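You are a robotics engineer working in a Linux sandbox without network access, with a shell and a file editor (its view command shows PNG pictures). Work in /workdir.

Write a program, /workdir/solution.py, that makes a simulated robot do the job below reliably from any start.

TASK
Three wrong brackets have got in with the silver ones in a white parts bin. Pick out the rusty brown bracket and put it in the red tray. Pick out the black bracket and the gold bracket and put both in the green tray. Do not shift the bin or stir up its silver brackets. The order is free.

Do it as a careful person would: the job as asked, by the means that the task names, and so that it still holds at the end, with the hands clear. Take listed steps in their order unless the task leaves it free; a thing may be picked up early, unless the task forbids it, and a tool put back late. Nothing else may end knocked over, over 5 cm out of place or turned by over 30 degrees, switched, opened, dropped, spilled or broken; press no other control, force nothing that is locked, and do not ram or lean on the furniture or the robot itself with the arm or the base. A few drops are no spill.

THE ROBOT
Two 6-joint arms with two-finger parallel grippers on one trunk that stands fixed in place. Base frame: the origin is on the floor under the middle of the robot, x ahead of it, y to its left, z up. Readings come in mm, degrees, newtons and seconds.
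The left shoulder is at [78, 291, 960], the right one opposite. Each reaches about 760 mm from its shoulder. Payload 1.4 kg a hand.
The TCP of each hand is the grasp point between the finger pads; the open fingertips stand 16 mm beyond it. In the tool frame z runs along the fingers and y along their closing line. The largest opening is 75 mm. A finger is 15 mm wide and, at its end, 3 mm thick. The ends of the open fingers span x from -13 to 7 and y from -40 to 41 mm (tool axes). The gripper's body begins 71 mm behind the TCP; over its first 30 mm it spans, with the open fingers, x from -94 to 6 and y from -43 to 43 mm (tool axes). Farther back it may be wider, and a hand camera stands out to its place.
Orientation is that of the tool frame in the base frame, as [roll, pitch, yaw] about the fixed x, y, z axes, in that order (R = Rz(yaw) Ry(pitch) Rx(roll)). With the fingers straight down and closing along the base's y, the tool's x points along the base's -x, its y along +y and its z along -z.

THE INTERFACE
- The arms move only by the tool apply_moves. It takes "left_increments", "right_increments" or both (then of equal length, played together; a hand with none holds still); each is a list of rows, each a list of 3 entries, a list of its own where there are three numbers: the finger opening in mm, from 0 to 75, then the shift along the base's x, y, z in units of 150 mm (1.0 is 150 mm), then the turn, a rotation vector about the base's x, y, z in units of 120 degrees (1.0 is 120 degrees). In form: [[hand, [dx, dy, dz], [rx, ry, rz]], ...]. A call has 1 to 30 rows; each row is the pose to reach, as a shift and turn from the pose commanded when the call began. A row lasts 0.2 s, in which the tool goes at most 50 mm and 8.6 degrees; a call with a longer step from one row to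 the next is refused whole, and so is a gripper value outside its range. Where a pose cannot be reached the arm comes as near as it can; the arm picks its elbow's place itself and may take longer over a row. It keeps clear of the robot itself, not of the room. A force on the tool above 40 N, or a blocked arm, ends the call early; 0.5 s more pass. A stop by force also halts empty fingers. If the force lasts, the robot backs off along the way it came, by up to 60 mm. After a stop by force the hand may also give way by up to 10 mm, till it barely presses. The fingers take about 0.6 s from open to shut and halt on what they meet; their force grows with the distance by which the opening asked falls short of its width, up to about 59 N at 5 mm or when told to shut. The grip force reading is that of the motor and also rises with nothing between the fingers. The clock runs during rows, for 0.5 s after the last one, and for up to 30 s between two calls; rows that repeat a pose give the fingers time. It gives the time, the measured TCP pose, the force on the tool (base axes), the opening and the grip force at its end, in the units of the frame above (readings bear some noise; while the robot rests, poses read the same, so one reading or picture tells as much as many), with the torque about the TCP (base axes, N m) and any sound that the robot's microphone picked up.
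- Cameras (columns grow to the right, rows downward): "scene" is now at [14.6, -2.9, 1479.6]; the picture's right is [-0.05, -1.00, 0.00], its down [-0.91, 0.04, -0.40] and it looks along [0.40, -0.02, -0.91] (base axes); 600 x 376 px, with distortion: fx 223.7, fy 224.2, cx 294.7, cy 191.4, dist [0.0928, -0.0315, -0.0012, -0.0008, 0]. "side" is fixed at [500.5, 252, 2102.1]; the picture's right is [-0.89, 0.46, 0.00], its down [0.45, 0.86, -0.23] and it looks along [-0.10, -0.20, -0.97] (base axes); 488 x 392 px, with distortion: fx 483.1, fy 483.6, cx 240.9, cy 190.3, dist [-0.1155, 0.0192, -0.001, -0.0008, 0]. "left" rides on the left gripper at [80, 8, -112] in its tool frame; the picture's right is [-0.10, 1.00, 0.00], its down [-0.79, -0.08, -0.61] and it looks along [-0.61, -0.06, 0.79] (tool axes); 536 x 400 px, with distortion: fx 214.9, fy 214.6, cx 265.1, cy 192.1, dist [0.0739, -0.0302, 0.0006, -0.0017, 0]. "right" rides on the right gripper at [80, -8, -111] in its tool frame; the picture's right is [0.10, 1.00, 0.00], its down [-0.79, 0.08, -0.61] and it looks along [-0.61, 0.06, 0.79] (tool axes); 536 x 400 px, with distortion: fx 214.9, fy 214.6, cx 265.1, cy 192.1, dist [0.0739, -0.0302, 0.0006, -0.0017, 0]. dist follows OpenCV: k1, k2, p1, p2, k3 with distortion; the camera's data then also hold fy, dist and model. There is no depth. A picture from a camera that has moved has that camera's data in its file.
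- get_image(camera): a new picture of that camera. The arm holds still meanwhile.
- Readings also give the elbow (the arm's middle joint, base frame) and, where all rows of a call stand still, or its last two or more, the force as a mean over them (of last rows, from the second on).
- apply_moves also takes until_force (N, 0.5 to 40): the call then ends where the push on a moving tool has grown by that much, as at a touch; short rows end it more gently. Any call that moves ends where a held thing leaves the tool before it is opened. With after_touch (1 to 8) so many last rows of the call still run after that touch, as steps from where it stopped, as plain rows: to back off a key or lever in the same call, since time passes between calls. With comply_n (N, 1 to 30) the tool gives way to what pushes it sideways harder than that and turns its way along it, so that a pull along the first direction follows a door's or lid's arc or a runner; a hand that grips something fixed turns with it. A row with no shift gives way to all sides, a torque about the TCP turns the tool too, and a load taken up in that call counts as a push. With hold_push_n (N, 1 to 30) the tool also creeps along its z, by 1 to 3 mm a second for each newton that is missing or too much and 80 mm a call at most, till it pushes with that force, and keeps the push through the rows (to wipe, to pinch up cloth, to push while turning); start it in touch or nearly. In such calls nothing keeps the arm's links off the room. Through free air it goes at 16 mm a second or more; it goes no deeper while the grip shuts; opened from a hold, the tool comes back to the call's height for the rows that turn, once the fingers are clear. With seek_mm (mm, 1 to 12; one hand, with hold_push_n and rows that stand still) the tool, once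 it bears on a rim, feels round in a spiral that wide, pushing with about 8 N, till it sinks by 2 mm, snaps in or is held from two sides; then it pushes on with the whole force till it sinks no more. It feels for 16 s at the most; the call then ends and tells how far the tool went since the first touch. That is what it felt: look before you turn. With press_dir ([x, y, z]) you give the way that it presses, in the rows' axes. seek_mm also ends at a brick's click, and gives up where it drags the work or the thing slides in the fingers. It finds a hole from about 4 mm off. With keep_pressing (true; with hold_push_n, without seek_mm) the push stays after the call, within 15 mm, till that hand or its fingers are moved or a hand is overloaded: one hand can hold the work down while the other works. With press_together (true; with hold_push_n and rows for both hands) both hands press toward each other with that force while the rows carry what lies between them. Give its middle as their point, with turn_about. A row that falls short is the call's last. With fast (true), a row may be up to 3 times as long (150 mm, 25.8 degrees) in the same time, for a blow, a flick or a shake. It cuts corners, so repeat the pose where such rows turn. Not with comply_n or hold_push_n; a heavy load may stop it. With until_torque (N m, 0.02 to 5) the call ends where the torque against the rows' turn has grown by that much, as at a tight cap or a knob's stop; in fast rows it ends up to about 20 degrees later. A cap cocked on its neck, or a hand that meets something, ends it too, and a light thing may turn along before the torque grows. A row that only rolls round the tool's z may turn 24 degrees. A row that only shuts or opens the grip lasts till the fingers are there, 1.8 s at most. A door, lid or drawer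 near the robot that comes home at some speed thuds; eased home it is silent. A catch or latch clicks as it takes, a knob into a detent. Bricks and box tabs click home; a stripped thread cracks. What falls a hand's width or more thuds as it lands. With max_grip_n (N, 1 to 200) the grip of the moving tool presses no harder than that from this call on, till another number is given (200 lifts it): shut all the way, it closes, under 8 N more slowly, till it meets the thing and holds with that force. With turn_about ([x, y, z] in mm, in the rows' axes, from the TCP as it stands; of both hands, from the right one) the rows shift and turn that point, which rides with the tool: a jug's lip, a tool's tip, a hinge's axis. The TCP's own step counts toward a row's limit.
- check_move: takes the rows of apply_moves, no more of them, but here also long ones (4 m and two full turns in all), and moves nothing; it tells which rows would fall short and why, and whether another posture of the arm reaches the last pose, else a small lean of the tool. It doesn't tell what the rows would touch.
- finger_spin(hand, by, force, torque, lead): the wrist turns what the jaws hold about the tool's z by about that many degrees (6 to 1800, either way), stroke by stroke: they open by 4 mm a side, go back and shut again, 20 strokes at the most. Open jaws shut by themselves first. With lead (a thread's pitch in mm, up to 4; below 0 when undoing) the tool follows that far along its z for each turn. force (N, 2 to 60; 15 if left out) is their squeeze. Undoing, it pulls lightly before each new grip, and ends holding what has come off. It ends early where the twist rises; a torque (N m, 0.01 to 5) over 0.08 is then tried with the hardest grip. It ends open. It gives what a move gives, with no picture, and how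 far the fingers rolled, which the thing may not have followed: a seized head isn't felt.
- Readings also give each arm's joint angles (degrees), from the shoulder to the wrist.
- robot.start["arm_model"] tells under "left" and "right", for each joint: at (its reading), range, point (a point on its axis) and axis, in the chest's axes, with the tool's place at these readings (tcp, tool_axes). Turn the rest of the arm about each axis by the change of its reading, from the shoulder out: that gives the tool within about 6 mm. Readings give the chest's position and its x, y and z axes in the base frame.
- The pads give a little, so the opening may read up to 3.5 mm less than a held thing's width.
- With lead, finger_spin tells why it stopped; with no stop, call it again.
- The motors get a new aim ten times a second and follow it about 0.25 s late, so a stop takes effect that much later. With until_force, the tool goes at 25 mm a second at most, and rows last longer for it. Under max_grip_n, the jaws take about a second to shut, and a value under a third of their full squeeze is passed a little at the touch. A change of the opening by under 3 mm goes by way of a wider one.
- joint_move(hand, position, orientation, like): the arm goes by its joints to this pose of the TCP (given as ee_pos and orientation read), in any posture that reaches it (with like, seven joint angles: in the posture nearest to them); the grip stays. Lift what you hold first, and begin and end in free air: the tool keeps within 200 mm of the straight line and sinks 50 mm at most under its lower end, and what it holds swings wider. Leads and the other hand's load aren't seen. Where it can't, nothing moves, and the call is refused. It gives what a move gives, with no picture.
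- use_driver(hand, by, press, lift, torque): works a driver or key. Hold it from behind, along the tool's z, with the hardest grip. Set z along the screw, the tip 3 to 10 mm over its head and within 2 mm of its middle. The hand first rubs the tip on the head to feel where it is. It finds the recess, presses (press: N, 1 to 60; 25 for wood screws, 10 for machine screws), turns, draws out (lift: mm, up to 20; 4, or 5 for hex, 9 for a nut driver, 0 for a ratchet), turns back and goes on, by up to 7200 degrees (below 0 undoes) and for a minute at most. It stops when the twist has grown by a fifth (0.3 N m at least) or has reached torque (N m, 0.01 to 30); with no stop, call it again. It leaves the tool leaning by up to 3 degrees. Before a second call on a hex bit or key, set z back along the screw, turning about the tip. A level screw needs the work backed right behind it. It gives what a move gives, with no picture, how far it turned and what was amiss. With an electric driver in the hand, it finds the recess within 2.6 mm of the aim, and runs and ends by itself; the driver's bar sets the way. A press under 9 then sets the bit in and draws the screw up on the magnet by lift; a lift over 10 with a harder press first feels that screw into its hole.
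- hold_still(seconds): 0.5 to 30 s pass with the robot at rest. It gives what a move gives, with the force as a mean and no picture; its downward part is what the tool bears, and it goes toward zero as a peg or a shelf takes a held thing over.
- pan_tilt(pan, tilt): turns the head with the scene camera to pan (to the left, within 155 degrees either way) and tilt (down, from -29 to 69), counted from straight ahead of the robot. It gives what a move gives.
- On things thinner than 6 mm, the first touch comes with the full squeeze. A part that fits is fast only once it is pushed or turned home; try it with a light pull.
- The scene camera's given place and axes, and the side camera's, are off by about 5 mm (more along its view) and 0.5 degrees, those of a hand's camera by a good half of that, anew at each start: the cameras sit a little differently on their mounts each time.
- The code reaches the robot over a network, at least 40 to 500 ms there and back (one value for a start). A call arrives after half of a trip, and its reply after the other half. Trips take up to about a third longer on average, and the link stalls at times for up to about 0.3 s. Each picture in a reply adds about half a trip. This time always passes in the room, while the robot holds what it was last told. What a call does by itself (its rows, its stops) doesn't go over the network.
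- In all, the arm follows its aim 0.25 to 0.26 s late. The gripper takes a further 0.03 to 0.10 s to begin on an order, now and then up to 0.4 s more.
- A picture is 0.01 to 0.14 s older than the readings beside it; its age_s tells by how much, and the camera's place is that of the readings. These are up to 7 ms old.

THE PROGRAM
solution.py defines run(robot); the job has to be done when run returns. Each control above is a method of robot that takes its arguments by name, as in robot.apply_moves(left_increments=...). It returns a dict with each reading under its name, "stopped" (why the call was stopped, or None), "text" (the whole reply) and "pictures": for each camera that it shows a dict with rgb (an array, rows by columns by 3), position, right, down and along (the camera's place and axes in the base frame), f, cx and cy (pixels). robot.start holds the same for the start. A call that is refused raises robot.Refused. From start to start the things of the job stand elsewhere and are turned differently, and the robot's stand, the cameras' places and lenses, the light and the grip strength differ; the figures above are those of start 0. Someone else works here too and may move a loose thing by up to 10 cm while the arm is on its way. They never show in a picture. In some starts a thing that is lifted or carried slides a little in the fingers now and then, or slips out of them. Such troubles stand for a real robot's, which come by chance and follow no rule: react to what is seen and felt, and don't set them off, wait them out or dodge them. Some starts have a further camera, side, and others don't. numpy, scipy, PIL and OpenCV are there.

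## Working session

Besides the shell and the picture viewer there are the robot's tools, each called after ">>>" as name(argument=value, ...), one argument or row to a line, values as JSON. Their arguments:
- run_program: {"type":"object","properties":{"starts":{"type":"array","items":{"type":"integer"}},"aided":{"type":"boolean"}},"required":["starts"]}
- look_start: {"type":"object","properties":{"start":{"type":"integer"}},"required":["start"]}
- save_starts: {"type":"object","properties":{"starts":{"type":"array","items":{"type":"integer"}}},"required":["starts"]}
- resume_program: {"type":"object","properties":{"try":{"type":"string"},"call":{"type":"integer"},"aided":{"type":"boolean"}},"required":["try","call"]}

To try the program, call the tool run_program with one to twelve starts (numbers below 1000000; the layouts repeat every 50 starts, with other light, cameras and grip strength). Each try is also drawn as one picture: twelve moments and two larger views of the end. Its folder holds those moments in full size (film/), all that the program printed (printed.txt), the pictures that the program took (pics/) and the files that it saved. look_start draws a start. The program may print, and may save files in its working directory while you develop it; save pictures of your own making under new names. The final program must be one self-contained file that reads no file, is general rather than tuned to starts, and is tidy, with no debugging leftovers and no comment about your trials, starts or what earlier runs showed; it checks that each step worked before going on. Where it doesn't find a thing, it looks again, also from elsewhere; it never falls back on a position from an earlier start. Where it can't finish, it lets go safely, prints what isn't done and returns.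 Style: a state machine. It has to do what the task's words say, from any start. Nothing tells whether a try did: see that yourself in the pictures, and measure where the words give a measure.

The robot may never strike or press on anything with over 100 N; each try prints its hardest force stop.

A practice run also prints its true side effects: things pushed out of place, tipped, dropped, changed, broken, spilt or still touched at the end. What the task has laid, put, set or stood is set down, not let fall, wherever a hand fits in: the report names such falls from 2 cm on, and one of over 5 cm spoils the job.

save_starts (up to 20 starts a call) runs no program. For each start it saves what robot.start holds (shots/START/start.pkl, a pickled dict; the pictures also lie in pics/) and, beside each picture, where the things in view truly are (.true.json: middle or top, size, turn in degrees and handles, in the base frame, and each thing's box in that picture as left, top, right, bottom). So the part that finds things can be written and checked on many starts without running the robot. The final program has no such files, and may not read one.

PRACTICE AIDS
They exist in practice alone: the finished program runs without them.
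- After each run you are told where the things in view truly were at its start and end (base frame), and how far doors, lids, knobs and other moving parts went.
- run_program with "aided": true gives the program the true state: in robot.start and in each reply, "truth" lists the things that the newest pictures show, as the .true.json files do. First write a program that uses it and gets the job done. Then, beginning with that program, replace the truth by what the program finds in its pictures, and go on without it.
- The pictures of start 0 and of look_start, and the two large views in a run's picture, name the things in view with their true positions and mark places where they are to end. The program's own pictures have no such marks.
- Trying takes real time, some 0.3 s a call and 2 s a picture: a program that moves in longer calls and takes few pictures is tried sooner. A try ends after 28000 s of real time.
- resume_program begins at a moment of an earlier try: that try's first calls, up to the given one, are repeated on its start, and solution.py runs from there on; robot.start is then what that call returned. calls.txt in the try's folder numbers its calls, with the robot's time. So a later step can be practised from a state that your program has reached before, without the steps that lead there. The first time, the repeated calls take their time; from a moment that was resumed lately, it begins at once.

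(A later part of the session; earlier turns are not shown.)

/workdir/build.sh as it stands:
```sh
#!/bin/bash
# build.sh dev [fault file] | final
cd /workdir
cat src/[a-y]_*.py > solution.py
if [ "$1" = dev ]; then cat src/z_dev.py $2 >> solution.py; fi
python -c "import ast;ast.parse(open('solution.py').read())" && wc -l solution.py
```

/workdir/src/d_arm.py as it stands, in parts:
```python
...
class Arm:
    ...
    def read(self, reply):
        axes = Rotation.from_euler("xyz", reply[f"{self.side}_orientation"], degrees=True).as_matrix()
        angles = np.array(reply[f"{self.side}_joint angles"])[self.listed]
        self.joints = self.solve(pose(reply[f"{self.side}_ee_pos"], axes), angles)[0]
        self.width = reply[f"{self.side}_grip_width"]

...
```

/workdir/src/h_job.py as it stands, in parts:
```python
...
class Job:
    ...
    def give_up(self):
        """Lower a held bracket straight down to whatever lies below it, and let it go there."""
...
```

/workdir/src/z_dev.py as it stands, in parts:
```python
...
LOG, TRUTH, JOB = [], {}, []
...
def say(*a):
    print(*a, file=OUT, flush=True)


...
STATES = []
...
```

```bash
cd /workdir && cat dev/fault_slip.py; echo ------; cat dev/fault_move.py; echo -----; cat src/z_dev.py; echo; ls
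```

```text
# Practice only: let the bracket go at a random moment of its first carry, to exercise the search.
import random
_rng = random.Random(0)
_DONE = set()
def FAULT(proxy, name, kw):
    job = JOB[0] if JOB else None
    if not job or name != "apply_moves" or not job.arm or job.arm.load is None or STATES[-1] != "deliver": return
    if not _DONE: _rng.seed(int(proxy.start["left_ee_pos"][0] * 10 + proxy.start["right_ee_pos"][1] * 1000)); _DONE.add("seeded")
    key = job.bracket.colour
    (side, rows), = kw.items()
    if key in _DONE: return
    lifting = max(abs(rows[-1][1][0]), abs(rows[-1][1][1])) < 0.1
    if lifting and _rng.random() < 0.75: return
    _DONE.add(key)
    k = _rng.randrange(2, len(rows) - 2) if lifting else _rng.randrange(3, len(rows) - 4)
    say("  FAULT drop", key, "row", k, "of", len(rows), "lifting" if lifting else "")
    rows = rows[:k] + [[20.0] + rows[k - 1][1:]] * 3 + [[0.0] + rows[k - 1][1:]] * 3
    r = proxy.robot.apply_moves(**{side: rows}); LOG.append(dict(call=name, kw=kw, r=r))
    arm = job.arm; arm.read(r); arm.command = arm.solve(stepped(arm.forward(arm.command)[0], np.r_[np.array(rows[-1][1]) * 150, np.array(rows[-1][2]) * 120]), arm.joints)[0]
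    raise Slipped
------

# Practice only: shift where the program believes a container stands, as if someone had moved it.
import random
_rng = random.Random(0)
_DONE = set()
def _shifted(state, what):
    f = getattr(Job, state)
    def g(self):
        if not _DONE: _rng.seed(int(self.robot.start["left_ee_pos"][0] * 10 + self.robot.start["right_ee_pos"][1] * 1000)); _DONE.add("seeded")
        name = what(self)
        if (state, self.bracket.colour) not in _DONE and name in self.places and _rng.random() < 0.4:
            for _ in range(50):
                a, r = _rng.uniform(0, 6.28), _rng.uniform(15, 100)
                new = pose((r * np.cos(a), r * np.sin(a), 0)) @ self.places[name]
                if new[0, 3] > 340 and all(length(new[:2, 3] - p[:2, 3]) > 140 for n, p in self.places.items() if n != name):
                    self.places[name] = new; say("  FAULT move", name, round(r * np.cos(a)), round(r * np.sin(a))); break
        _DONE.add((state, self.bracket.colour))
        return f(self)
    setattr(Job, state, g)
_shifted("deliver", lambda job: job.bracket.tray)
_shifted("approach", lambda job: job.bracket.ground)
_shifted("locate", lambda job: job.bracket.ground)
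-----


# ================================================================= development harness
import pickle, traceback, time
np.set_printoptions(precision=1, suppress=True, linewidth=200, floatmode="fixed")
LOG, TRUTH, JOB = [], {}, []
OUT = open("trace.txt", "w")


def say(*a):
    print(*a, file=OUT, flush=True)


class Proxy:
    def __init__(self, robot):
        self.robot, self.start, self.Refused = robot, robot.start, robot.Refused
        LOG.append(dict(call="start", r=self.start)); self.note(self.start)

    def note(self, r):
        for t in r.get("truth") or []:
            if t["name"] != "steel bracket" and t["centre"][0] < 900: TRUTH[t["name"]] = t

    def __getattr__(self, name):
        def call(**kw):
            if FAULT: kw = FAULT(self, name, kw) or kw
            try:
                r = getattr(self.robot, name)(**kw)
            except self.Refused as e:
                say("  !! refused", name, e); print("refused", name, e); raise
            LOG.append(dict(call=name, kw=kw, r=r)); self.note(r)
            if r.get("stopped") or any("reach" in k for k in r):
                say("  !!", len(LOG) - 1, name, r.get("stopped"), [(k, r[k]) for k in r if "reach" in k], r["text"][:1200] if r.get("stopped") else ""); print("!!", len(LOG) - 1, str(r.get("stopped"))[:90])
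            for k in r:
                if "sound" in k: say("  sound", len(LOG) - 1, r[k])
            return r
        return call


STATES = []
def _wrap_state(name):
    f = getattr(Job, name)
    def g(self):
        clock = [e["r"]["clock"] for e in LOG if "clock" in e["r"]][-1]
        say(f"[{len(LOG)} t={clock}] {name} {self.bracket and self.bracket.colour} {self.arm and self.arm.side} w={self.arm and self.arm.width}")
        STATES.append(name)
        return f(self)
    setattr(Job, name, g)


for _n in ("survey", "choose", "scout", "locate", "approach", "confirm", "grasp", "deliver", "set_down", "put_back", "recover", "back_off", "give_up", "finish"):
    _wrap_state(_n)

_measure = Job.measure
def _m(self, view, name):
    before = self.places.get(name)
    ok = _measure(self, view, name)
    LOG[-1].setdefault("seen", []).append(dict(name=name if name in SHAPES else None, ok=ok, side=self.arm.side, view_pose=view.pose.copy(), frame=self.places.get(name), covered=np.packbits(view.covered),
        mount=self.arm.mount, tool=self.arm.pose, offset=self.arm.offset.copy(), width=self.arm.width, colour=self.bracket.colour, load=self.arm.load, truth=dict(TRUTH), places=dict(self.places), before=before))
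    if ok and before is not None:
        q = fit_container(view, name, self.places[name], 1, False)[1]
        LOG[-1]["seen"][-1]["q"] = q
        say(f"    {len(LOG)-1} {name} q={q:.2f} moved", difference(self.places[name], before)[[0, 1, 5]], "offset", self.arm.offset, "tool", self.arm.pose[:3, 3])
    elif not ok: say(f"    {len(LOG)-1} {name} NOT MEASURED")
    return ok
Job.measure = _m

_matches = Ground.matches
def _mt(self, colour):
    found = list(_matches(self, colour))
    say(f"      {colour} in {self.name}:", [(round(float(m[0])), round(float(m[1]), 2), m[2][:3, 3].round(1).tolist(), round(heading(m[2][:3, 0])), round(float(m[2][2, 2]), 1)) for m in found if m[1] > 0.05])
    LOG[-1].setdefault("found", []).append((colour, self.name, found))
    return found
Ground.matches = _mt

_ground = Ground.__init__
def _g(self, view, name, patch, places, radius=95):
    LOG[-1]["ground"] = (name, places.get(name, patch), dict(places), radius)
    _ground(self, view, name, patch, places, radius)
Ground.__init__ = _g

_move = Arm.move
def _mv(self, *targets, **kw):
    _move(self, *targets, **kw)
    say(f"      {len(LOG)-1} move {self.side} to", targets[-1][:3, 3], "err", difference(self.pose, targets[-1]), "trail", (self.command - self.joints).round(2).tolist())
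Arm.move = _mv

_steer = Job.steer
def _st(self, ground, goal, height, tol):
    ok = _steer(self, ground, goal, height, tol)
    say("    steer", ground, height, bool((ok < tol).all()), difference(self.arm.pose, raised(self.frame(ground) @ goal, height)))
    return ok
Job.steer = _st


def run(robot):
    try:
        job = Job(Proxy(robot)); JOB.append(job); job.run()
    except Exception:
        print(traceback.format_exc()[-900:]); say(traceback.format_exc())
    print(len(LOG), "calls;", {n: STATES.count(n) for n in ("survey", "approach", "grasp", "deliver", "put_back", "recover", "back_off") if STATES.count(n)})
    pickle.dump(LOG, open("log.pkl", "wb"))


FAULT = None

build.sh
dev
pics
runs
shots
solution.py
src
src_ok13
src_ok15
src_old3
start0
view
```

```bash
cd /workdir && cat src/a_geometry.py src/b_models.py src/c_view.py src/d_arm.py
```

```text
"""Sort three wrong brackets out of a parts bin and into two trays.

The head camera finds the bin and the trays. The hand cameras measure them, and the brackets,
against the fingers themselves, because the arms' readings are several millimetres and degrees
off. Lengths are in mm, angles in degrees, and poses are 4 x 4 matrices in the base frame.
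"""
import contextlib
import itertools
from dataclasses import dataclass

import cv2
import numpy as np
from scipy.optimize import least_squares
from scipy.spatial.transform import Rotation

TABLE_Z = 780.0
DESTINATION = {"rusty": "red", "gold": "green", "black": "green"}


# ------------------------------------------------------------------------------------ geometry

def pose(position=(0, 0, 0), axes=np.eye(3)):
    matrix = np.eye(4)
    matrix[:3, :3], matrix[:3, 3] = axes, position
    return matrix


def turn(axis, angle):
    """Turn about the axis "x", "y" or "z", as a pose."""
    return pose(axes=Rotation.from_euler(axis, angle, degrees=True).as_matrix())


def twist(step):
    """Pose from a shift and a rotation vector; several steps give several poses."""
    step = np.asarray(step, float)
    matrix = np.zeros(step.shape[:-1] + (4, 4))
    matrix[..., :3, :3] = Rotation.from_rotvec(step[..., 3:], degrees=True).as_matrix()
    matrix[..., :3, 3], matrix[..., 3, 3] = step[..., :3], 1
    return matrix


def difference(end, start):
    """Shift and rotation vector, along the base's axes, that lead from start to end."""
    spin = Rotation.from_matrix(end[..., :3, :3] @ np.swapaxes(start[..., :3, :3], -1, -2))
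    return np.concatenate([end[..., :3, 3] - start[..., :3, 3], spin.as_rotvec(degrees=True)], -1)


def stepped(start, step):
    """The reverse of difference."""
    matrix = twist(step)
    matrix[..., :3, :3] = matrix[..., :3, :3] @ start[..., :3, :3]
    matrix[..., :3, 3] += start[..., :3, 3]
    return matrix


def raised(start, height):
    return pose((0, 0, height)) @ start


def on_table(frame):
    """The point of the table under a pose, as a pose."""
    return pose((*frame[:2, 3], TABLE_Z))


def inverse(matrix):
    return np.linalg.inv(matrix)


def carry(matrix, points):
    """Points taken along by one pose or by each of several."""
    return np.asarray(points) @ np.swapaxes(matrix[..., :3, :3], -1, -2) + matrix[..., None, :3, 3]


def heading(vector):
    return float(np.degrees(np.arctan2(vector[1], vector[0])))


def length(vectors):
    return np.linalg.norm(vectors, axis=-1)


def grid(*values):
    return np.array(list(itertools.product(*values)), float)


def rectangle(half, z):
    """Corners, counter-clockwise from above."""
    return np.array([[-1, -1, 1], [1, -1, 1], [1, 1, 1], [-1, 1, 1]]) * np.array([*half, z])


def along_edges(starts, ends, spacing, spare=0.06):
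    """Evenly spaced points on line segments, with the segments' directions."""
    points, directions = [], []
    for start, end in zip(starts, ends):
        span = length(end - start)
        share = np.linspace(spare, 1 - spare, max(2, round(span / spacing)))[:, None]
        points.append(start + share * (end - start))
        directions.append(np.tile((end - start) / span, (len(share), 1)))
    return np.concatenate(points), np.concatenate(directions)


def around(corners, spacing):
    return along_edges(corners, np.roll(corners, -1, 0), spacing)


# -------------------------------------------------------------------------------------- shapes

@dataclass(frozen=True)
class Container:
    """An open box with its origin in the middle of its rim; the sizes are half widths."""
    outer: tuple
    inner: tuple
    floor: tuple
    depth: float
    height: float

    def wall_gap(self, points):
        """How far points, given in the box's frame, stay from its walls."""
        across, z = np.abs(points[..., :2]), points[..., 2]
        share = np.clip(-z / self.depth, 0, 1)[..., None]
        cavity = (1 - share) * np.array(self.inner) + share * np.array(self.floor)
        outside = np.maximum((across - self.outer).max(-1), z)
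        return np.maximum(outside, (cavity - across).min(-1))

    def shows(self, points, eye, margin=0.0):
        """Which points inside the box are seen from the eye through its opening."""
        share = np.clip(-points[..., 2] / (eye[..., 2] - points[..., 2]), 0, 1)[..., None]
        crossing = np.abs(points[..., :2] + share * (eye[..., :2] - points[..., :2]))
        return (crossing < np.array(self.inner) - margin).all(-1) | (points[..., 2] > 0)

    def hides(self, points, eye):
        """Which points on the table round the box it hides from the eye."""
        hidden = False
        for z in np.linspace(-self.height, 0, 6):
            share = np.clip((z - points[..., 2]) / (eye[..., 2] - points[..., 2]), 0, 1)[..., None]
            crossing = np.abs(points[..., :2] + share * (eye[..., :2] - points[..., :2]))
            hidden = hidden | (crossing < np.add(self.outer, 2)).all(-1)
        return hidden


BIN = Container(outer=(60.0, 63.05), inner=(54.25, 58.0), floor=(42.0, 45.5), depth=26.0, height=66.1)
TRAY = Container(outer=(53.05, 37.85), inner=(49.5, 34.5), floor=(48.0, 33.0), depth=24.0, height=28.0)
TRAY_CORNER = 6.2
SHAPES = {"bin": BIN, "red": TRAY, "green": TRAY}
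PLATE = np.array([160.0, 435.0, 859.0])      # front, side and top of the plate that carries the arms

# A finger in the tool frame: straight in front, and ever thicker and wider toward the hand.
FINGER_FRONT, FINGER_TIP = 7.0, 16.0
FINGER_THICKNESS = ([-45, -36, -28, -20, -14, -8, -4, 0, 4, 8, 12, 16],
                    [27.0, 17.8, 14.46, 11.16, 8.57, 6.72, 6.12, 5.39, 4.68, 3.97, 3.27, 2.51])
FINGER_BACK = ([-45, -20, -10, 0, 10, 16], [-60.0, -36.87, -28.45, -19.13, -10.21, -3.43])
FINGER_HOLLOW = ([-20, -10, 0, 10, 16], [1.4, 0.92, 0.17, 0.02, 0.06])
HAND_BODY = np.concatenate([grid(np.linspace(-94, 7, 8), np.linspace(-55, 55, 9), (-45, -70, -100)),
                            grid((50, 80, 108), (-30, 0, 30), (-92, -115, -140))])
DOWN = pose(axes=np.diag([-1.0, 1.0, -1.0]))


def finger_section(opening, side, z):
    """The four corners of a finger's cross section."""
    near = opening / 2
    return grid((np.interp(z, *FINGER_BACK), FINGER_FRONT),
                (side * near, side * (near + np.interp(z, *FINGER_THICKNESS))), (z,))


def finger_points(opening):
    corners = np.array([finger_section(opening, side, z)
                        for side in (-1, 1) for z in np.arange(FINGER_TIP, -45, -4)])
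    return np.concatenate([corners, (corners[:, :2] + corners[:, 2:]) / 2], 1).reshape(-1, 3)


def hand_points(opening):
    return np.concatenate([finger_points(opening), HAND_BODY])


def finger_outline(opening):
    """Points, directions and brightness steps of the fingers' edges as their camera sees them."""
    def front(z, side):
        return np.c_[np.full(len(z), FINGER_FRONT), side * (opening / 2 + np.interp(z, *FINGER_THICKNESS)), z]

    def back(z, side):
        return np.c_[np.interp(z, *FINGER_BACK), side * (opening / 2 + np.interp(z, *FINGER_HOLLOW)), z]

    points, directions = [], []
    for side in (-1, 1):
        z = np.linspace(14.5, -35, 34)
        points += [front(z, side), np.tile([FINGER_FRONT, side * (opening / 2 + 1.25), FINGER_TIP], (4, 1))]
        directions += [side * (front(z + 0.5, side) - front(z - 0.5, side)), np.tile([0, -1.0, 0], (4, 1))]
        if opening > 24:
            z = np.linspace(11, -19, 16)
            points.append(back(z, side))
            directions.append(side * (back(z - 0.5, side) - back(z + 0.5, side)))
    points = np.concatenate(points)
    return points, np.concatenate(directions), -np.ones(len(points))


def bin_outline(eye):
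    """The bin's edges that show from the eye; the rim is brighter than the inside and the walls."""
    rim, base = rectangle(BIN.outer, 0), rectangle(np.subtract(BIN.outer, 0.3), -BIN.height)
    facing = np.array([-eye[1], eye[0], eye[1], -eye[0]]) > np.tile(BIN.outer[::-1], 2) + 12
    parts = [(*around(rectangle(BIN.inner, 0), 4), -1)]
    for i in range(4):
        parts.append((*along_edges([rim[i]], [rim[i - 3]], 5), int(facing[i])))
        if facing[i]:
            parts.append((*along_edges([base[i]], [base[i - 3]], 5), 0))
        if facing[i] or facing[i - 1]:
            parts.append((*along_edges([rim[i]], [base[i]], 5), 0))
    points, directions, steps = zip(*parts)
    return np.concatenate(points), np.concatenate(directions), np.repeat(steps, [len(p) for p in points])


def tray_corners():
    arcs = np.radians(np.arange(-180, 180, 90)[:, None] + np.linspace(0, 90, 4))
    rounding = TRAY_CORNER * np.stack([np.cos(arcs), np.sin(arcs), 0 * arcs], -1)
    middles = [rectangle(np.subtract(TRAY.outer, TRAY_CORNER), z) for z in (-3.5, -TRAY.height)]
    return (np.array(middles)[:, :, None] + rounding).reshape(-1, 3)


def tray_outline(eye):
    """The tray's silhouette from the eye, with its colour inside."""
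    corners = tray_corners()
    shadow = (corners[:, :2] - eye[:2]) / (eye[2] - corners[:, 2:])
    hull = cv2.convexHull(shadow.astype(np.float32), clockwise=False, returnPoints=False)[:, 0]
    points, directions = around(corners[hull], 3)
    return points, directions, np.ones(len(points))


# ------------------------------------------------------------------------------------ pictures

class View:
    """A picture with its camera's lens and pose, and the pixels that the hand covers."""

    def __init__(self, picture):
        self.rgb = np.asarray(picture["rgb"], np.float32)
        self.grey = self.rgb.mean(2)
        self.size = np.array(self.grey.shape[::-1])
        self.focal = np.array([picture["f"], picture.get("fy", picture["f"])], float)
        self.centre = np.array([picture["cx"], picture["cy"]], float)
        self.distortion = np.array(picture.get("dist", np.zeros(5)), float)
        axes = Rotation.from_matrix(np.transpose([picture[key] for key in ("right", "down", "along")]))
        self.pose = pose(picture["position"], axes.as_matrix())
        self.covered = np.zeros(self.grey.shape, np.uint8)

    @property
    def eye(self):
        return self.pose[:3, 3]

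    def pixels(self, points):
        """Pixels of points given in the camera's frame; what is far out of view stays out."""
        x, y = np.moveaxis(points[..., :2] / np.maximum(points[..., 2:], 1e-3), -1, 0)
        k1, k2, p1, p2, k3 = self.distortion
        r = np.minimum(x * x + y * y, 3.0)
        scale = 1 + r * (k1 + r * (k2 + r * k3))
        bent = np.stack([x * scale + p2 * r, y * scale + p1 * r], -1)
        bent *= 1 + 2 * np.clip(p2 * x + p1 * y, -0.1, 0.1)[..., None]
        return np.clip(bent * self.focal + self.centre, -5000, 5000)

    def project(self, points, frame=np.eye(4)):
        return self.pixels(carry(inverse(self.pose) @ frame, points))

    def on_plane(self, pixels, z):
        """Where the rays through these pixels meet the level z."""
        lens = np.array([[self.focal[0], 0, self.centre[0]], [0, self.focal[1], self.centre[1]], [0, 0, 1]])
        flat = cv2.undistortPoints(np.asarray(pixels, float).reshape(-1, 1, 2), lens, self.distortion)[:, 0]
        rays = np.c_[flat, np.ones(len(flat))] @ self.pose[:3, :3].T
        return self.eye + rays * ((z - self.eye[2]) / np.minimum(rays[:, 2], -1e-3))[:, None]

    def sees(self, pixels, border=3):
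        index = np.clip(np.round(pixels).astype(int), 0, self.size - 1)
        within = ((pixels >= border) & (pixels < self.size - border)).all(-1)
        return within & (self.covered[index[..., 1], index[..., 0]] == 0)

    def cover(self, points):
        """Mark the convex hull of points, given in the camera's frame, as covered."""
        hull = cv2.convexHull(np.round(self.pixels(points)).astype(np.int32))
        cv2.fillConvexPoly(self.covered, hull, 1)
        cv2.polylines(self.covered, [hull], True, 1, 5)


def sample(image, pixels):
    """The image's values at rows of pixels."""
    pixels = pixels.astype(np.float32)
    return cv2.remap(image, pixels[..., 0], pixels[..., 1], cv2.INTER_CUBIC, borderMode=cv2.BORDER_REPLICATE)


def find_edges(image, pixels, normals, steps, reach):
    """Offset along each normal to the nearest clear edge of the expected sign, and its strength."""
    offsets = np.arange(-reach - 1, reach + 1.01, 0.5)
    line = pixels[:, None] + offsets[:, None] * normals[:, None]
    sideways = (normals @ [[0, 1], [-1, 0]])[:, None]
    profile = sum(sample(image, line + k * sideways) for k in (-1, 0, 1)) / 3
    slope, offsets = profile[:, 2:] - profile[:, :-2], offsets[1:-1]
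    slope = np.where(steps[:, None] == 0, np.abs(slope), slope * steps[:, None])
    peaks = (slope[:, 1:-1] >= slope[:, :-2]) & (slope[:, 1:-1] > slope[:, 2:])
    merit = np.where(peaks, slope[:, 1:-1], 0) * np.exp(-0.5 * (offsets[1:-1] / reach) ** 2)
    best = merit.argmax(1) + 1
    before, peak, after = (slope[np.arange(len(best)), best + k] for k in (-1, 0, 1))
    shift = offsets[best] + 0.25 * (before - after) / np.minimum(before - 2 * peak + after, -1e-6)
    return shift, np.where(merit.max(1) > 0, peak, 0)


def outline_normals(view, frame, outline):
    """Pixels of an outline's points, and the directions across it in the picture."""
    points, directions, _ = outline
    pixels = view.pixels(carry(frame, points))
    tangents = view.pixels(carry(frame, points + directions / 2)) - pixels
    return pixels, tangents @ [[0, -1], [1, 0]] / np.maximum(length(tangents), 1e-6)[:, None]


def sweep_outline(view, image, frame, outline, trials, contrast):
    """How well an outline lies on edges after each of many small steps from its pose."""
    (points, _, steps), normals = outline, outline_normals(view, frame, outline)[1]
    pixels, image = view.pixels(carry(frame @ twist(trials), points)), cv2.GaussianBlur(image, (0, 0), 1)
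    rise = np.tanh((sample(image, pixels + 2 * normals) - sample(image, pixels - 2 * normals)) / contrast)
    return np.where(view.sees(pixels), np.where(steps == 0, np.abs(rise), rise * steps), 0.3).mean(1)


def match_outline(view, image, frame, outline, reach, contrast):
    """Pair an outline's points with edges: the points, edge pixels, normals and weights."""
    (points, _, steps), (pixels, normals) = outline, outline_normals(view, frame, outline)
    seen = view.sees(pixels) & ((steps != 0) | (reach <= 3))      # an edge of unknown sign has to be near
    if not seen.any():
        return points[seen], pixels[seen], normals[seen], np.zeros(0)
    shift, strength = find_edges(image, pixels[seen], normals[seen], steps[seen], reach)
    weights = np.where(strength > contrast / 5, np.minimum(strength / contrast, 1), 0)
    return points[seen], pixels[seen] + shift[:, None] * normals[seen], normals[seen], weights


def fit_outlines(sightings, frame_at, spread, reaches, contrast, step=np.zeros(6)):
    """Find the step that lays outlines on their edges; spread tells how large it may well be.

    A sighting is a view, its image and a function that gives the outline for an eye; frame_at
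    turns steps into the outline's pose in the camera's frame. Also gives the quality of the fit:
    the share of the outline that ended on edges.
    """
    def misses(steps):
        frames = frame_at(steps)
        return np.concatenate([((view.pixels(carry(frames, points)) - targets) * normals).sum(-1)
                               for view, (points, targets, normals, _) in matches], -1)

    stiffness, nudges = 2 / np.square(spread), np.vstack([np.zeros(6), 0.01 * np.eye(6)])
    for reach in reaches:
        frame = frame_at(step)
        matches = [(view, match_outline(view, image, frame, outline(inverse(frame)[:3, 3]), reach, contrast))
                   for view, image, outline in sightings]
        weights = np.concatenate([match[3] for _, match in matches])
        if np.count_nonzero(weights) < 20:
            return step, 0.0
        for _ in range(4):
            now, *nudged = misses(step + nudges)
            slopes = (nudged - now) / 0.01
            trusted = slopes * weights / (1 + (now * 4 / reach) ** 2)
            step = step - np.linalg.solve(trusted @ slopes.T + np.diag(stiffness), trusted @ now + stiffness * step)
    return step, float(np.sum((weights > 0) * np.exp(-(misses(step) / 0.8) ** 2)) / max(len(weights), 70))


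# ---------------------------------------------------------------------------------------- arms

EMPTY = 4.0     # shut fingers that read less than this hold nothing


class Slipped(Exception):
    """The held bracket has left the fingers."""


class Blocked(Exception):
    """A move has ended early."""


class Arm:
    """One arm: its kinematics, the friction and offsets of its joints, and its camera."""

    LAG = np.array([0.18, 0.8, 0.5, 0.38, 0.4, 0.33])     # how far a joint first trails its command
    OFFSET = np.array([0.8, 0.8, 0.8, 3.0, 3.0, 3.0])     # how far its reading may be off
    MARGIN = np.array([[5, 5, 20, 4, 5, 4], [5, 5, 5, 4, 5, 4]])    # always kept from its two ends
    SPARE = np.array([5, 5, 10, 4, 5, 5])                           # and, beyond that, in plans

    def __init__(self, robot, side):
        start, model = robot.start, robot.start["arm_model"][side]
        self.robot, self.side = robot, side
        self.listed = [i for i, (low, high) in enumerate(model["range"]) if high > low]
        chest = pose(start["chest position"], Rotation.from_matrix(np.transpose(start["chest axes"])).as_matrix())
        self.rest = np.array(model["at"])[self.listed]
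        self.limits = np.array(model["range"])[self.listed].T + self.MARGIN * [[1], [-1]]
        self.points = carry(chest, np.array(model["point"])[self.listed])
        axes = np.array(model["axis"])[self.listed] @ chest[:3, :3].T
        self.axes = axes / length(axes)[:, None]
        self.tool = chest @ pose(model["tcp"], Rotation.from_matrix(np.transpose(model["tool_axes"])).as_matrix())
        self.offset, self.aligned = np.zeros(6), False
        self.lag = {1: self.LAG.copy(), -1: -self.LAG}
        self.read(start)
        self.command, self.opening = self.joints.copy(), min(self.width, 75.0)
        self.lens = View(start["pictures"][side])
        self.stated_mount = self.mount = inverse(self.forward(self.joints)[0]) @ self.lens.pose
        self.finger_views = []
        self.load = None        # pose of the held bracket in the tool frame
        self.calibrate(self.lens)

    # Kinematics

    def forward(self, joints):
        """Tool pose and Jacobian (per degree) for one set of joint angles or for several."""
        frame = np.broadcast_to(np.eye(4), joints.shape[:-1] + (4, 4))
        origins, axes = [], []
        for i, (point, axis) in enumerate(zip(self.points, self.axes)):
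            origins.append(frame[..., :3, :3] @ point + frame[..., :3, 3])
            axes.append(frame[..., :3, :3] @ axis)
            swing = twist((joints[..., i, None] - self.rest[i]) * np.r_[0, 0, 0, axis])
            frame = frame @ pose(point) @ swing @ pose(-point)
        frame, origins, axes = frame @ self.tool, np.stack(origins, -2), np.stack(axes, -2)
        columns = np.concatenate([np.radians(np.cross(axes, frame[..., None, :3, 3] - origins)), axes], -1)
        return frame, np.swapaxes(columns, -1, -2)

    def solve(self, targets, guess, limits=(-np.inf, np.inf)):
        """Joint angles that come nearest to tool poses, and by how much they miss them."""
        joints = np.clip(np.broadcast_to(guess, targets.shape[:-2] + (6,)), *limits)
        weights = np.array([1, 1, 1, 2, 2, 2.0])
        for _ in range(25):
            frames, jacobians = self.forward(joints)
            errors, jacobians = (difference(targets, frames) * weights)[..., None], jacobians * weights[:, None]
            steps, free = np.zeros(joints.shape), np.ones(joints.shape, bool)
            for _ in range(3):      # a joint that meets its limit stays there, and the others make up for it
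                usable, left = jacobians * free[..., None, :], errors - jacobians @ (steps * ~free)[..., None]
                across = np.swapaxes(usable, -1, -2)
                wanted = np.linalg.solve(across @ usable + 0.05 * np.eye(6), across @ left)[..., 0]
                wanted = np.where(free, wanted * 20 / np.maximum(np.abs(wanted).max(-1, keepdims=True), 20), steps)
                steps = np.clip(wanted, limits[0] - joints, limits[1] - joints)
                free &= steps == wanted
            joints = joints + steps
            if np.abs(steps).max() < 0.005:
                break
        return joints, length(errors[..., 0])

    def posture(self, targets, guess):
        """Joint readings at which the tool truly stands at these poses, or as near as it can."""
        return self.solve(targets, guess + self.offset, self.limits + self.offset)[0] - self.offset

    def reaches(self, targets):
        """Which poses the arm reaches with some way to spare in every joint."""
        return self.solve(targets, self.rest, self.limits + self.offset + self.SPARE * [[1], [-1]])[1] < 0.5

    def body_gap(self, points):
        """How far points stay from the plate under the arms and from this arm's shoulder."""
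        return np.minimum((np.abs(points) - PLATE).max(-1) - 10, length(points[..., :2] - self.points[0, :2]) - 65)

    def bearing(self, point):
        """Direction from the arm's base to a point."""
        return heading(point[:2] - self.points[0, :2])

    @property
    def pose(self):
        """Where the tool truly is, as far as the camera has told."""
        return self.forward(self.joints + self.offset)[0]

    def extent(self):
        """Points of the hand and of what it holds, in the tool frame."""
        if self.load is None:
            return hand_points(self.width)
        return np.concatenate([hand_points(self.width), carry(self.load, BRACKET.reshape(-1, 3))])

    def read(self, reply):
        axes = Rotation.from_euler("xyz", reply[f"{self.side}_orientation"], degrees=True).as_matrix()
        angles = np.array(reply[f"{self.side}_joint angles"])[self.listed]
        self.joints = self.solve(pose(reply[f"{self.side}_ee_pos"], axes), angles)[0]
        self.width = reply[f"{self.side}_grip_width"]

    # Motion

    def course(self, start, end, pace):
        """Joint angles along a gentle move to a tool pose, on which the tool swings round the arm's base."""
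        first, last, base = self.forward(start + self.offset)[0], self.posture(end, self.rest), self.points[0, :2]
        polar = np.array([[length(point[:2] - base), np.radians(self.bearing(point)), point[2]]
                          for point in (first[:3, 3], end[:3, 3])])
        step = difference(end, first)
        count = int(np.ceil(1.4 * max(length(step[:3]) / pace, length(step[3:]) / 6, 0.01)))
        shares = (1 - np.cos(np.pi * np.arange(1, count + 1)[:, None] / count)) / 2
        radius, bearing, z = (polar[0] + shares * (polar[1] - polar[0])).T
        guesses = start + shares * (last - start)
        tools = self.forward(guesses + self.offset)[0]
        tools[:, :3, 3] = np.c_[base[0] + radius * np.cos(bearing), base[1] + radius * np.sin(bearing), z]
        return self.posture(tools, guesses)

    def move(self, *targets, pace=30.0, learn=True):
        """Go through tool poses, at most pace mm a row, and lead each joint by what it trails."""
        path = [self.joints]
        for target in targets:
            path.extend(self.course(path[-1], target, pace))
        commands, way, turned = [], np.zeros(6), self.joints.copy()
        lead = self.command - self.joints
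        for before, after in zip(path, path[1:]):
            now = np.where(np.abs(after - before) > 0.02, np.sign(after - before), way)
            turned = np.where(now != way, before, turned)
            way = now
            lead = np.select([way > 0, way < 0], [self.lag[1], self.lag[-1]], lead)
            commands.append(after + lead)
        # The arm ignores steps under a millimetre; a last twitch of the wrist makes it take them up.
        way[5], turned[5] = 1, path[-1][5] - 0.5
        final = np.r_[commands[-1][:5], path[-1][5] + self.lag[1][5]]
        self.play(commands[:-1] + [final - (0, 0, 0, 0, 0, 1.3), final, final])
        if learn:
            for sign, lag in self.lag.items():
                trail = sign * np.clip(sign * (self.command - self.joints), -0.3 * self.LAG, 2.5 * self.LAG)
                shown = (way == sign) & (sign * (self.joints - turned) > 0.1)
                lag[shown] += 0.4 * (trail - lag)[shown]

    def play(self, commands):
        """Send joint commands as rows of apply_moves."""
        rows = [self.command]
        for command in commands:
            step = difference(*self.forward(np.array([command, rows[-1]]))[0])
            count = int(max(length(step[:3]) / 44, length(step[3:]) / 7.6)) + 1
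            rows.extend(np.linspace(rows[-1], command, count + 1)[1:])
        for first in range(1, len(rows), 30):
            batch = np.array(rows[first:first + 30])
            steps = difference(self.forward(batch)[0], self.forward(self.command)[0])
            increments = [[self.opening, (step[:3] / 150).tolist(), (step[3:] / 120).tolist()] for step in steps]
            reply = self.robot.apply_moves(**{f"{self.side}_increments": increments})
            self.read(reply)
            short = reply["stopped"] or any("out of reach" in key for key in reply)
            self.command = self.joints.copy() if short else batch[-1]
            if self.load is not None and self.width < EMPTY:
                raise Slipped
            if short:
                raise Blocked

    def set_opening(self, opening):
        if opening != self.opening:
            self.opening = float(opening)
            self.play([self.command] * 4)

    # Camera

    def calibrate(self, view):
        """Find from the fingers' edges how the camera truly sits on the hand."""
        width = self.width
        self.finger_views.append((view, view.grey, lambda eye: finger_outline(width)))
        step, quality = fit_outlines(self.finger_views[-3:], lambda x: inverse(stepped(self.stated_mount, x)),
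                                     np.array([10, 10, 10, 1, 1, 1]), (14, 8, 4, 2.5), 30)
        if quality > 0.5:
            self.mount = stepped(self.stated_mount, step)

    def dress(self, view):
        """Give a view this camera's true pose, and mark what the hand and its load cover."""
        view.pose, view.covered = self.pose @ self.mount, np.zeros_like(view.covered)
        to_camera = inverse(self.mount)
        levels = (FINGER_TIP, 0, -14, -30, -45)
        for side, span in itertools.product((-1, 1), zip(levels, levels[1:])):
            view.cover(carry(to_camera, np.concatenate([finger_section(self.width, side, z) for z in span])))
        view.covered[int(view.pixels(carry(to_camera, [[FINGER_FRONT, 0, -36]]))[0, 1]):] = 1
        if self.load is not None:
            view.cover(carry(to_camera @ self.load, grid((-22, 22), (-10, 10), (-9, 9))))
        return view

    def look(self):
        return self.dress(View(self.robot.get_image(camera=self.side)["pictures"][self.side]))

    def align(self, seen, height):
        """Correct the joint offsets so that a thing seen at this pose stands level at its height."""
        relative = inverse(self.pose) @ seen
        freedom = self.OFFSET / (4 if self.aligned else 1)

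        def errors(change):
            thing = self.forward(self.joints + self.offset + change)[0] @ relative
            return np.r_[np.degrees(thing[:2, 2]) / 0.1, (thing[2, 3] - height) / 0.2, change / freedom]

        self.offset = self.offset + least_squares(errors, np.zeros(6)).x
        self.aligned = True
        return self.pose @ relative
```

```bash
cd /workdir && cat src/e_find.py src/f_bracket.py src/g_plan.py
```

```text
# ------------------------------------------------------------------- finding the bin and trays

WORK_RADIUS = 800.0     # nothing farther from the robot belongs to the job


def rim_level(name):
    return TABLE_Z + SHAPES[name].height


def spot_bins(view, centre, radius):
    """Rough poses of bright square rims with a darker inside near a point, the clearest first."""
    step, inward, half = 2.5, 3, round(np.mean(BIN.outer + BIN.inner) / 2.5)
    span = np.arange(-radius - 70, radius + 70, step)
    plane = np.stack([*np.meshgrid(span, span, indexing="ij"), np.zeros((len(span),) * 2)], -1)
    brightness, found = np.log(view.grey + 15), []
    for yaw in range(0, 90, 6):
        frame = pose((*centre[:2], rim_level("bin"))) @ turn("z", yaw)
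        pixels = view.project(plane, frame)
        image, seen = cv2.GaussianBlur(sample(brightness, pixels), (0, 0), 0.8), view.sees(pixels)
        sides = []
        for axis, sign in itertools.product((0, 1), (-1, 1)):
            drop = np.clip(image - np.roll(image, sign * inward, axis), -0.15, 0.25)
            drop *= seen & np.roll(seen, sign * inward, axis)
            sides.append(np.roll(cv2.blur(drop, (41, 1) if axis == 0 else (1, 41)), -sign * half, axis))
        score = np.mean(sides, 0) + np.min(sides, 0) / 2
        score *= (length(plane) < radius) & (length(carry(frame, plane)[..., :2]) < WORK_RADIUS)
        best = np.unravel_index(score.argmax(), score.shape)
        found.append((score[best], frame @ pose(plane[best])))
    distinct = []
    for score, frame in sorted(found, key=lambda item: -item[0]):
        if score > 0.1 and all(length(frame[:2, 3] - other[:2, 3]) > 25 for other in distinct):
            distinct.append(frame)
    return distinct[:3]


def spot_trays(view, name):
    """Rough poses of patches with the colour and about the size of a tray, the likeliest first."""
    red, green, blue = np.moveaxis(view.rgb, -1, 0)
    if name == "red":
        strong = (red - np.maximum(green, blue) > 0.35 * red + 4) & (green - blue < 0.25 * (red - blue))
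    else:
        strong = green - np.maximum(red, blue) > 0.16 * green + 4
    strong = cv2.morphologyEx((strong & (view.covered == 0)).astype(np.uint8), cv2.MORPH_OPEN, np.ones((2, 2)))
    found = []
    for contour in cv2.findContours(strong, cv2.RETR_EXTERNAL, cv2.CHAIN_APPROX_NONE)[0]:
        patch = view.on_plane(cv2.convexHull(contour), TABLE_Z + TRAY.height / 2)[:, :2].astype(np.float32)
        middle, sides, yaw = cv2.minAreaRect(patch)
        misfit = abs(np.log(max(cv2.contourArea(patch), 1) / (4.8 * np.prod(TRAY.outer))))
        if len(contour) >= 24 and misfit < 1 and length(middle) < WORK_RADIUS:
            found.append((misfit, pose((*middle, rim_level(name))) @ turn("z", yaw + 90 * (sides[0] < sides[1]))))
    return [frame for _, frame in sorted(found, key=lambda item: item[0])]


def fit_container(view, name, guess, tilt, wide):
    """Pose of the bin or a tray from its edges near a level guess, and the quality of that fit."""
    image, outline = (view.grey, bin_outline) if name == "bin" else (-view.rgb.min(2), tray_outline)
    start, spread = inverse(view.pose) @ guess, np.array([40, 40, 4 * tilt, tilt, tilt, 30])
    trials = np.zeros((1, 6))
    if wide:
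        shifts = np.arange(-8, 9) * length(start[:3, 3]) / 60
        trials = grid(shifts, shifts, (-12, 0, 12) if tilt > 1 else (0,), (0,), (0,), range(-9, 10, 3))
        points, directions, steps = outline(inverse(start)[:3, 3])
        merits = sweep_outline(view, image, start, (points[::2], directions[::2], steps[::2]), trials, 25)
        trials = trials[np.argsort(-merits)[:5]]
    fits = [fit_outlines([(view, image, outline)], lambda x: start @ twist(x), spread, (6, 4, 3, 2), 20, trial)
            for trial in trials]
    return max(((guess @ twist(step), quality - 0.02 * np.sum((step / spread)[2:5] ** 2)) for step, quality in fits),
               key=lambda fit: fit[1])


def measure_container(view, name, guess, tilt, known):
    """Exact pose of the bin or a tray in a hand camera's view, or None.

    The guess is tried first; tilt tells by how many degrees the view's pose may be off. If the
    container is known to have stood so, a pose across that one has to fit clearly better.
    """
    def starts():
        yield guess, False
        yield guess, True
        for frame in spot_bins(view, guess[:3, 3], 130) if name == "bin" else spot_trays(view, name):
            yield frame, True
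            yield frame @ turn("z", 90), True

    best, quality = None, 0.55
    for start, wide in starts():
        frame, merit = fit_container(view, name, start, tilt, wide)
        merit -= 0.18 * known * abs(frame[:3, 1] @ guess[:3, 0])
        if merit > quality:
            best, quality = frame @ turn("z", 0 if frame[:3, 0] @ guess[:3, 0] > 0 else 180), merit
        if quality > 0.75:
            break
    return best

# ------------------------------------------------------------------------ finding the brackets

# A Z bracket about its middle: foot, web and raised tab, with x along it and y across it.
BRACKET = np.array([grid((-17, 0.75), (-7, 7), (-4.5, -3)), grid((-0.75, 0.75), (-7, 7), (-4.5, 4.5)),
                    grid((-0.75, 16.3), (-7, 7), (3, 4.5))])
BRACKET_POINTS = np.concatenate([grid((-17, -11, -5, 0), (-7, 0, 7), (-4.5,)),
                                 grid((0, 5, 11, 17), (-7, 0, 7), (4.5,))])
# The ways it can lie, and how readily each is believed: flat, tipped, and on either side.
LIES = ((np.eye(4), 1.0), (turn("y", 25), 0.94), (turn("x", 90), 0.85), (turn("x", -90), 0.85))
NEEDED_FIT = {("bin", "black"): 0.33, ("table", "black"): 0.57}     # more than elsewhere, as much is dark there
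CELL = 0.75     # size of a cell in a map of the ground


def lowest(frames, points):
    return carry(frames, points)[..., 2].min(-1)


class Ground:
    """A view's map of the floor of a container, or of the table round a point, as if from above."""

    def __init__(self, view, name, patch, places, radius=95):
        self.name, shape, frame = name, SHAPES.get(name), places.get(name, patch)
        self.level, self.origin, radius = (-shape.depth, np.eye(4), 50) if shape else (0.0, patch, radius)
        self.eye = carry(inverse(frame), [view.eye])[0]
        span = np.arange(-radius - 32, radius + 32, CELL)
        self.cells = np.stack([*np.meshgrid(span, span), np.full((len(span),) * 2, self.level + 4)], -1)
        pixels = view.project(self.cells, frame)
        self.seen, self.floor = view.sees(pixels), length(self.cells[..., :2]) < radius
        if shape:
            self.seen &= shape.shows(self.cells, self.eye, margin=1)
            self.floor = (np.abs(self.cells[..., :2]) < shape.floor).all(-1)
        else:
            for other, place in places.items():
                self.seen &= ~SHAPES[other].hides(carry(inverse(place) @ frame, self.cells),
                                                  carry(inverse(place), [view.eye])[0])
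        red, green, blue = np.moveaxis(np.log(np.maximum(sample(view.rgb, pixels), 0) + 6), -1, 0)
        self.tints = np.stack([red - green, blue - green, (red + green + blue) / 3])
        self.glare = np.clip((np.exp(red) - 230) / 25, 0, 1)

    def evidence(self, colour):
        """How much each cell looks like a bracket of this colour, from -1 to 1; 0 if it is hidden."""
        red, blue, light = self.tints
        if colour == "rusty":
            clues = [(red - 0.28) / 0.1, (-blue - 0.22) / 0.12, (2.2 * red + blue) / 0.2]
        elif colour == "gold":
            paled = blue - self.glare * (0.25 if self.name == "table" else 0.45)      # glare turns it white
            clues = [(-paled - 0.45) / 0.15, (red + 0.12) / 0.1, (-paled - 2.2 * red) / 0.2]
        else:
            redder, bluer, lighter = self.tints - np.median(self.tints[:, self.seen & self.floor], 1)[:, None, None]
            clues = [(0.3 - np.abs(red)) / 0.08, (blue + 0.45) / 0.1]
            if self.name == "bin":      # its floor is dark too, but greenish
                purpler = np.clip(cv2.GaussianBlur(redder + bluer, (0, 0), 1.5), -0.1, 0.1)
                clues.append((6 * purpler - lighter - 0.65) / 0.3)
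            elif self.name == "table":      # shadows are as dark, but not as narrow
                disc = cv2.getStructuringElement(cv2.MORPH_ELLIPSE, (37, 37))
                darker = cv2.morphologyEx(np.where(self.seen, light, 0), cv2.MORPH_BLACKHAT, disc)
                clues += [(darker - 0.55) / 0.25, (-lighter - 0.6) / 0.3, (0.3 - blue) / 0.08]
            else:
                greyer = np.minimum(redder * (1 if self.name == "green" else -1), 0.3)
                clues.append(12 * greyer - 4 * np.maximum(lighter, -0.5) - 2.8)
        return (np.clip(np.min(clues, 0), -1, 1) * self.seen).astype(np.float32)

    def silhouette(self, bracket, cell, half):
        """The cells that a bracket at this pose hides, in a square round one cell."""
        points = carry(bracket, BRACKET.reshape(-1, 3)) - self.eye
        middle = self.cells[cell] - self.eye
        corners = (points[:, :2] * middle[2] / points[:, 2:] - middle[:2]) / CELL + half
        mask = np.zeros((2 * (2 * half + 1),) * 2, np.uint8)
        for box in np.round((2 * corners + 0.5) * 16).astype(np.int32).reshape(3, 8, 2):
            cv2.fillConvexPoly(mask, cv2.convexHull(box), 1, shift=4)
        return cv2.resize(mask.astype(np.float32), (2 * half + 1,) * 2, interpolation=cv2.INTER_AREA)

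    def matches(self, colour):
        """The patches most like a bracket of this colour: their weight, how well they fit, and the pose."""
        half, slack = 29, 12
        evidence = self.evidence(colour)
        promise = cv2.GaussianBlur(evidence, (0, 0), 5) - cv2.GaussianBlur(np.maximum(evidence, 0), (0, 0), 25)
        promise[~(self.floor & self.seen)] = -2

        def match(cell, lie, yaw):
            bracket = turn("z", yaw) @ lie[0]
            bracket = pose((*self.cells[cell][:2], self.level - lowest(bracket, BRACKET_POINTS))) @ bracket
            mask = self.silhouette(bracket, cell, half)
            window = evidence[tuple(slice(i - half - slack, i + half + slack + 1) for i in cell)]
            _, total, _, (column, row) = cv2.minMaxLoc(cv2.matchTemplate(window, mask, cv2.TM_CCORR))
            inside = np.maximum(window[row:row + len(mask), column:column + len(mask)], 0)
            border = cv2.dilate(mask, np.ones((13, 13))) - cv2.dilate(mask, np.ones((5, 5)))
            fit = total / mask.sum() - (inside * border).sum() / border.sum()
            shift = pose(((column - slack) * CELL, (row - slack) * CELL, 0))
            return total * lie[1], fit * lie[1], self.origin @ shift @ bracket

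        for _ in range(3):
            cell = np.unravel_index(promise.argmax(), promise.shape)
            if promise[cell] < -0.3:
                return
            promise[length(self.cells - self.cells[cell]) < 16] = -2
            rough = sorted(itertools.product(LIES, range(0, 360, 12)), key=lambda guess: -match(cell, *guess)[0])
            yield max((match(cell, lie, yaw + step) for lie, yaw in rough[:4] for step in range(-6, 7, 2)),
                      key=lambda found: found[0])

    def find(self, colour, strictness=1.0):
        """The pose of the bracket of a colour, or None; in a container, it is given in the container's frame."""
        if np.count_nonzero(self.seen & self.floor) < 500:
            return None
        needed = strictness * NEEDED_FIT.get((self.name, colour), 0.25)
        found = [match for match in self.matches(colour) if match[1] > needed]
        return max(found, key=lambda match: match[0])[2] if found else None


def perch(*sightings):
    """The pose of a bracket that lies on others, from two eyes and where each put it on the floor; or None."""
    heights = np.arange(22)[:, None]
    first, second = (seen[:3, 3] + (eye - seen[:3, 3]) * heights / (eye[2] - seen[2, 3]) for eye, seen in sightings)
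    misses = length(first - second)
    return pose(second[misses.argmin()], sightings[0][1][:3, :3]) if misses.min() < 4 else None

# ------------------------------------------------------------------------------------ planning

CLEAR_Z = TABLE_Z + BIN.height + 24     # hands travel and look from above this level


def clearances(arm, tools, points, places):
    """How near the points of each tool pose come to a wall of the bin or a tray, or to the robot."""
    gaps = [SHAPES[name].wall_gap(carry(inverse(frame) @ tools, points)) for name, frame in places.items()]
    return np.min(gaps + [arm.body_gap(carry(tools, points))], (0, 2))


def nearest(tools, points, others):
    """How near the points of each tool pose come to some other points."""
    return length(carry(tools, points)[..., None, :] - others).min((-2, -1), initial=np.inf)


def plan_look(arm, name, frame, distances, earlier, places):
    """A tool pose from which the hand camera best shows a container or a patch of table, or None.

    Earlier camera places are shunned, so that a second look is a different one.
    """
    shape, middle, bearing = SHAPES.get(name), frame[:3, 3], arm.bearing(frame[:3, 3])
    tools = []
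    for lean, spin in grid(range(-10, 41, 10), range(-75, 76, 15)):
        camera = turn("z", bearing) @ turn("y", -lean) @ turn("z", spin) @ DOWN @ arm.mount
        for distance, above in grid(distances, np.radians((12, 19, 26))):
            aside = pose((0, distance * np.sin(above), -distance * np.cos(above)))
            tools.append(pose(middle, camera[:3, :3]) @ aside @ inverse(arm.mount))
    tools = np.array(tools)
    tools = tools[(lowest(tools, arm.extent()) > CLEAR_Z) & (clearances(arm, tools, arm.extent(), {}) > 12)]
    tools = tools[arm.reaches(tools)] if len(tools) else tools
    if not len(tools):
        return None
    cameras, lens = tools @ arm.mount, arm.dress(arm.lens)
    eyes = cameras[:, None, :3, 3]
    patch = grid(np.linspace(-1, 1, 7), np.linspace(-1, 1, 7), (1,))
    floor = carry(frame, patch * ((*shape.floor, 4 - shape.depth) if shape else (60, 60, 4)))
    edges = carry(frame, around(rectangle(shape.outer if shape else (70, 70), 0), 12)[0])

    def shown(points):
        crossing = points + (eyes - points) * ((PLATE[2] - points[:, 2]) / (eyes[..., 2] - points[:, 2]))[..., None]
        pixels = lens.pixels(carry(inverse(cameras), points))
        return lens.sees(pixels) & (np.abs(crossing[..., :2]) > PLATE[:2] + 10).any(-1)

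    visible = shown(floor)
    for other, place in places.items():
        local = carry(inverse(place), floor), carry(inverse(place), eyes)
        visible &= shape.shows(*local) if other == name else ~SHAPES[other].hides(*local)
    pixels, rays = lens.pixels(carry(inverse(cameras), edges)), eyes[:, 0] - middle
    framed = ((pixels > 35) & (pixels < lens.size - 35)).all(-1)
    swing = (np.degrees(np.arctan2(tools[:, 1, 1], tools[:, 0, 1])) - 90 - bearing + 180) % 360 - 180
    merit = visible.mean(1) + 2 * framed.mean(1) + 0.5 * shown(edges).mean(1)
    merit += 0.3 * rays[:, 2] / length(rays) - length(rays) / 1000 - np.abs(swing) / 700
    for eye in earlier:
        merit -= 0.5 * np.clip(1 - length(eyes[:, 0] - eye) / 90, 0, 1)
    return tools[merit.argmax()]


@dataclass
class Grip:
    """How to take a bracket: the tool's pose in its frame, and the fingers' opening."""
    relative: np.ndarray
    opening: float


def plan_grip(arm, bracket, places, others, openings, least_gap):
    """The best grip across a bracket's web that the arm reaches and that clears walls and others, or None."""
    bottom, direction = lowest(bracket, BRACKET_POINTS), heading(bracket[:3, 0])
    tip = np.array([(FINGER_FRONT + FINGER_BACK[1][-1]) / 2, 0, FINGER_TIP])
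    grips, tools, merits = [], [], []
    for opening in openings:
        fingers = finger_points(opening)
        between = tip + grid((0,), np.linspace(-opening / 2, opening / 2, 13), (0,))
        for flip, tilt, roll in grid((0, 180), range(-10, 46, 5), (0, -8, 8, -16, 16)):
            axes = turn("z", direction + flip) @ turn("x", roll) @ turn("y", -tilt) @ DOWN
            for along in (2, -1, 5):
                spot = carry(bracket, [[along, 0, 0]])[0] - axes[:3, :3] @ tip
                tool = pose((*spot[:2], bottom + 1.8 - lowest(axes, fingers)), axes[:3, :3])
                gap = clearances(arm, tool[None], np.concatenate([fingers, between, HAND_BODY]), places)[0]
                gap = min(gap, nearest(tool, fingers[fingers[:, 2] > 2], others) - 1)
                if gap >= least_gap:
                    cost = abs(tilt - 20) / 10 + abs(roll) / 2.5 + abs(along - 2) / 3 + (openings[0] - opening) / 4
                    grips.append(Grip(inverse(bracket) @ tool, opening))
                    tools.append(tool)
                    merits.append(2 * min(gap, 3) - cost)
    best = best_reached(arm, np.array(tools), np.array(merits))
    return None if best is None else grips[best]


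def plan_release(arm, grip, bracket, name, places, others, spots):
    """Tool pose, in the tray's frame, that sets the held bracket down at one of these spots, or None.

    The bracket's pose is the one it was picked up in: it is set down as nearly so as the arm can.
    It is taken to be longer than it is, as it may have slid in the fingers.
    """
    tray, load = places[name], inverse(grip.relative)
    held = pose(axes=(bracket @ grip.relative)[:3, :3])
    held = turn("z", 90 - heading(held[:3, 1])) @ held
    points = np.concatenate([hand_points(grip.opening), carry(load, BRACKET_POINTS)])
    tools, costs = [], []
    for spot in carry(tray, grid(spots, (0,), (-TRAY.depth,))):
        for yaw, lean in grid(range(-75, 76, 15), range(-20, 31, 5)):
            tool = turn("z", arm.bearing(spot) + yaw) @ turn("y", -lean) @ held
            position = spot - (tool @ load)[:3, 3]
            tools.append(pose((*position[:2], spot[2] + 3 - lowest(tool, points)), tool[:3, :3]))
            costs.append(abs(yaw) / 30 + abs(lean) / 3)
    tools = np.array(tools)
    gaps = clearances(arm, tools, np.concatenate([points, carry(load, BRACKET_POINTS * (1.3, 1, 1))]), places)
    merits = np.minimum(gaps, 9) + np.minimum(nearest(tools, points[points[:, 2] > -5], others), 7) - costs
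    best = best_reached(arm, tools, np.where(gaps > 2, merits, -np.inf))
    return None if best is None else inverse(tray) @ tools[best]


def best_reached(arm, tools, merits):
    """Index of the best tool pose that the arm can come down to, or None."""
    order = np.argsort(-merits)[:np.count_nonzero(merits > -np.inf)]
    for first in range(0, len(order), 60):
        batch = order[first:first + 60]
        reached = arm.reaches(tools[batch]) & arm.reaches(raised(tools[batch], 35))
        if reached.any():
            return batch[reached.argmax()]
    return None
```

```bash
cd /workdir && cat > dev/fault_block.py <<'EOF'

# Practice only: end some moves early, as a stop would, to exercise back_off and give_up.
import random
_rng = random.Random(0)
_DONE = set()
_RATE = [0.0]
def FAULT(proxy, name, kw):
    job = JOB[0] if JOB else None
    if not job or name != "apply_moves" or not job.arm: return
    if not _DONE:
        _rng.seed(int(proxy.start["left_ee_pos"][0] * 10 + proxy.start["right_ee_pos"][1] * 1000)); _DONE.add("seeded")
        _RATE[0] = _rng.choice([0.06, 0.06, 0.3]); print("block rate", _RATE[0])
    (side, rows), = kw.items()
    if len(rows) < 6 or STATES[-1] in ("back_off", "give_up", "finish", "recover"): return
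    if _RATE[0] > 0.1 and job.arm.load is None: return
    if _rng.random() > (_RATE[0] if _RATE[0] < 0.1 else 0.9): return
    k = _rng.randrange(1, len(rows) - 3)
    say("  FAULT block in", STATES[-1], "row", k, "of", len(rows))
    r = proxy.robot.apply_moves(**{side: rows[:k] + [rows[k - 1]]}); LOG.append(dict(call=name, kw=kw, r=r))
    arm = [a for a in job.arms if side.startswith(a.side)][0]; arm.read(r); arm.command = arm.joints.copy()
    raise Blocked
EOF
./build.sh dev dev/fault_block.py
```

```text
1432 solution.py
```

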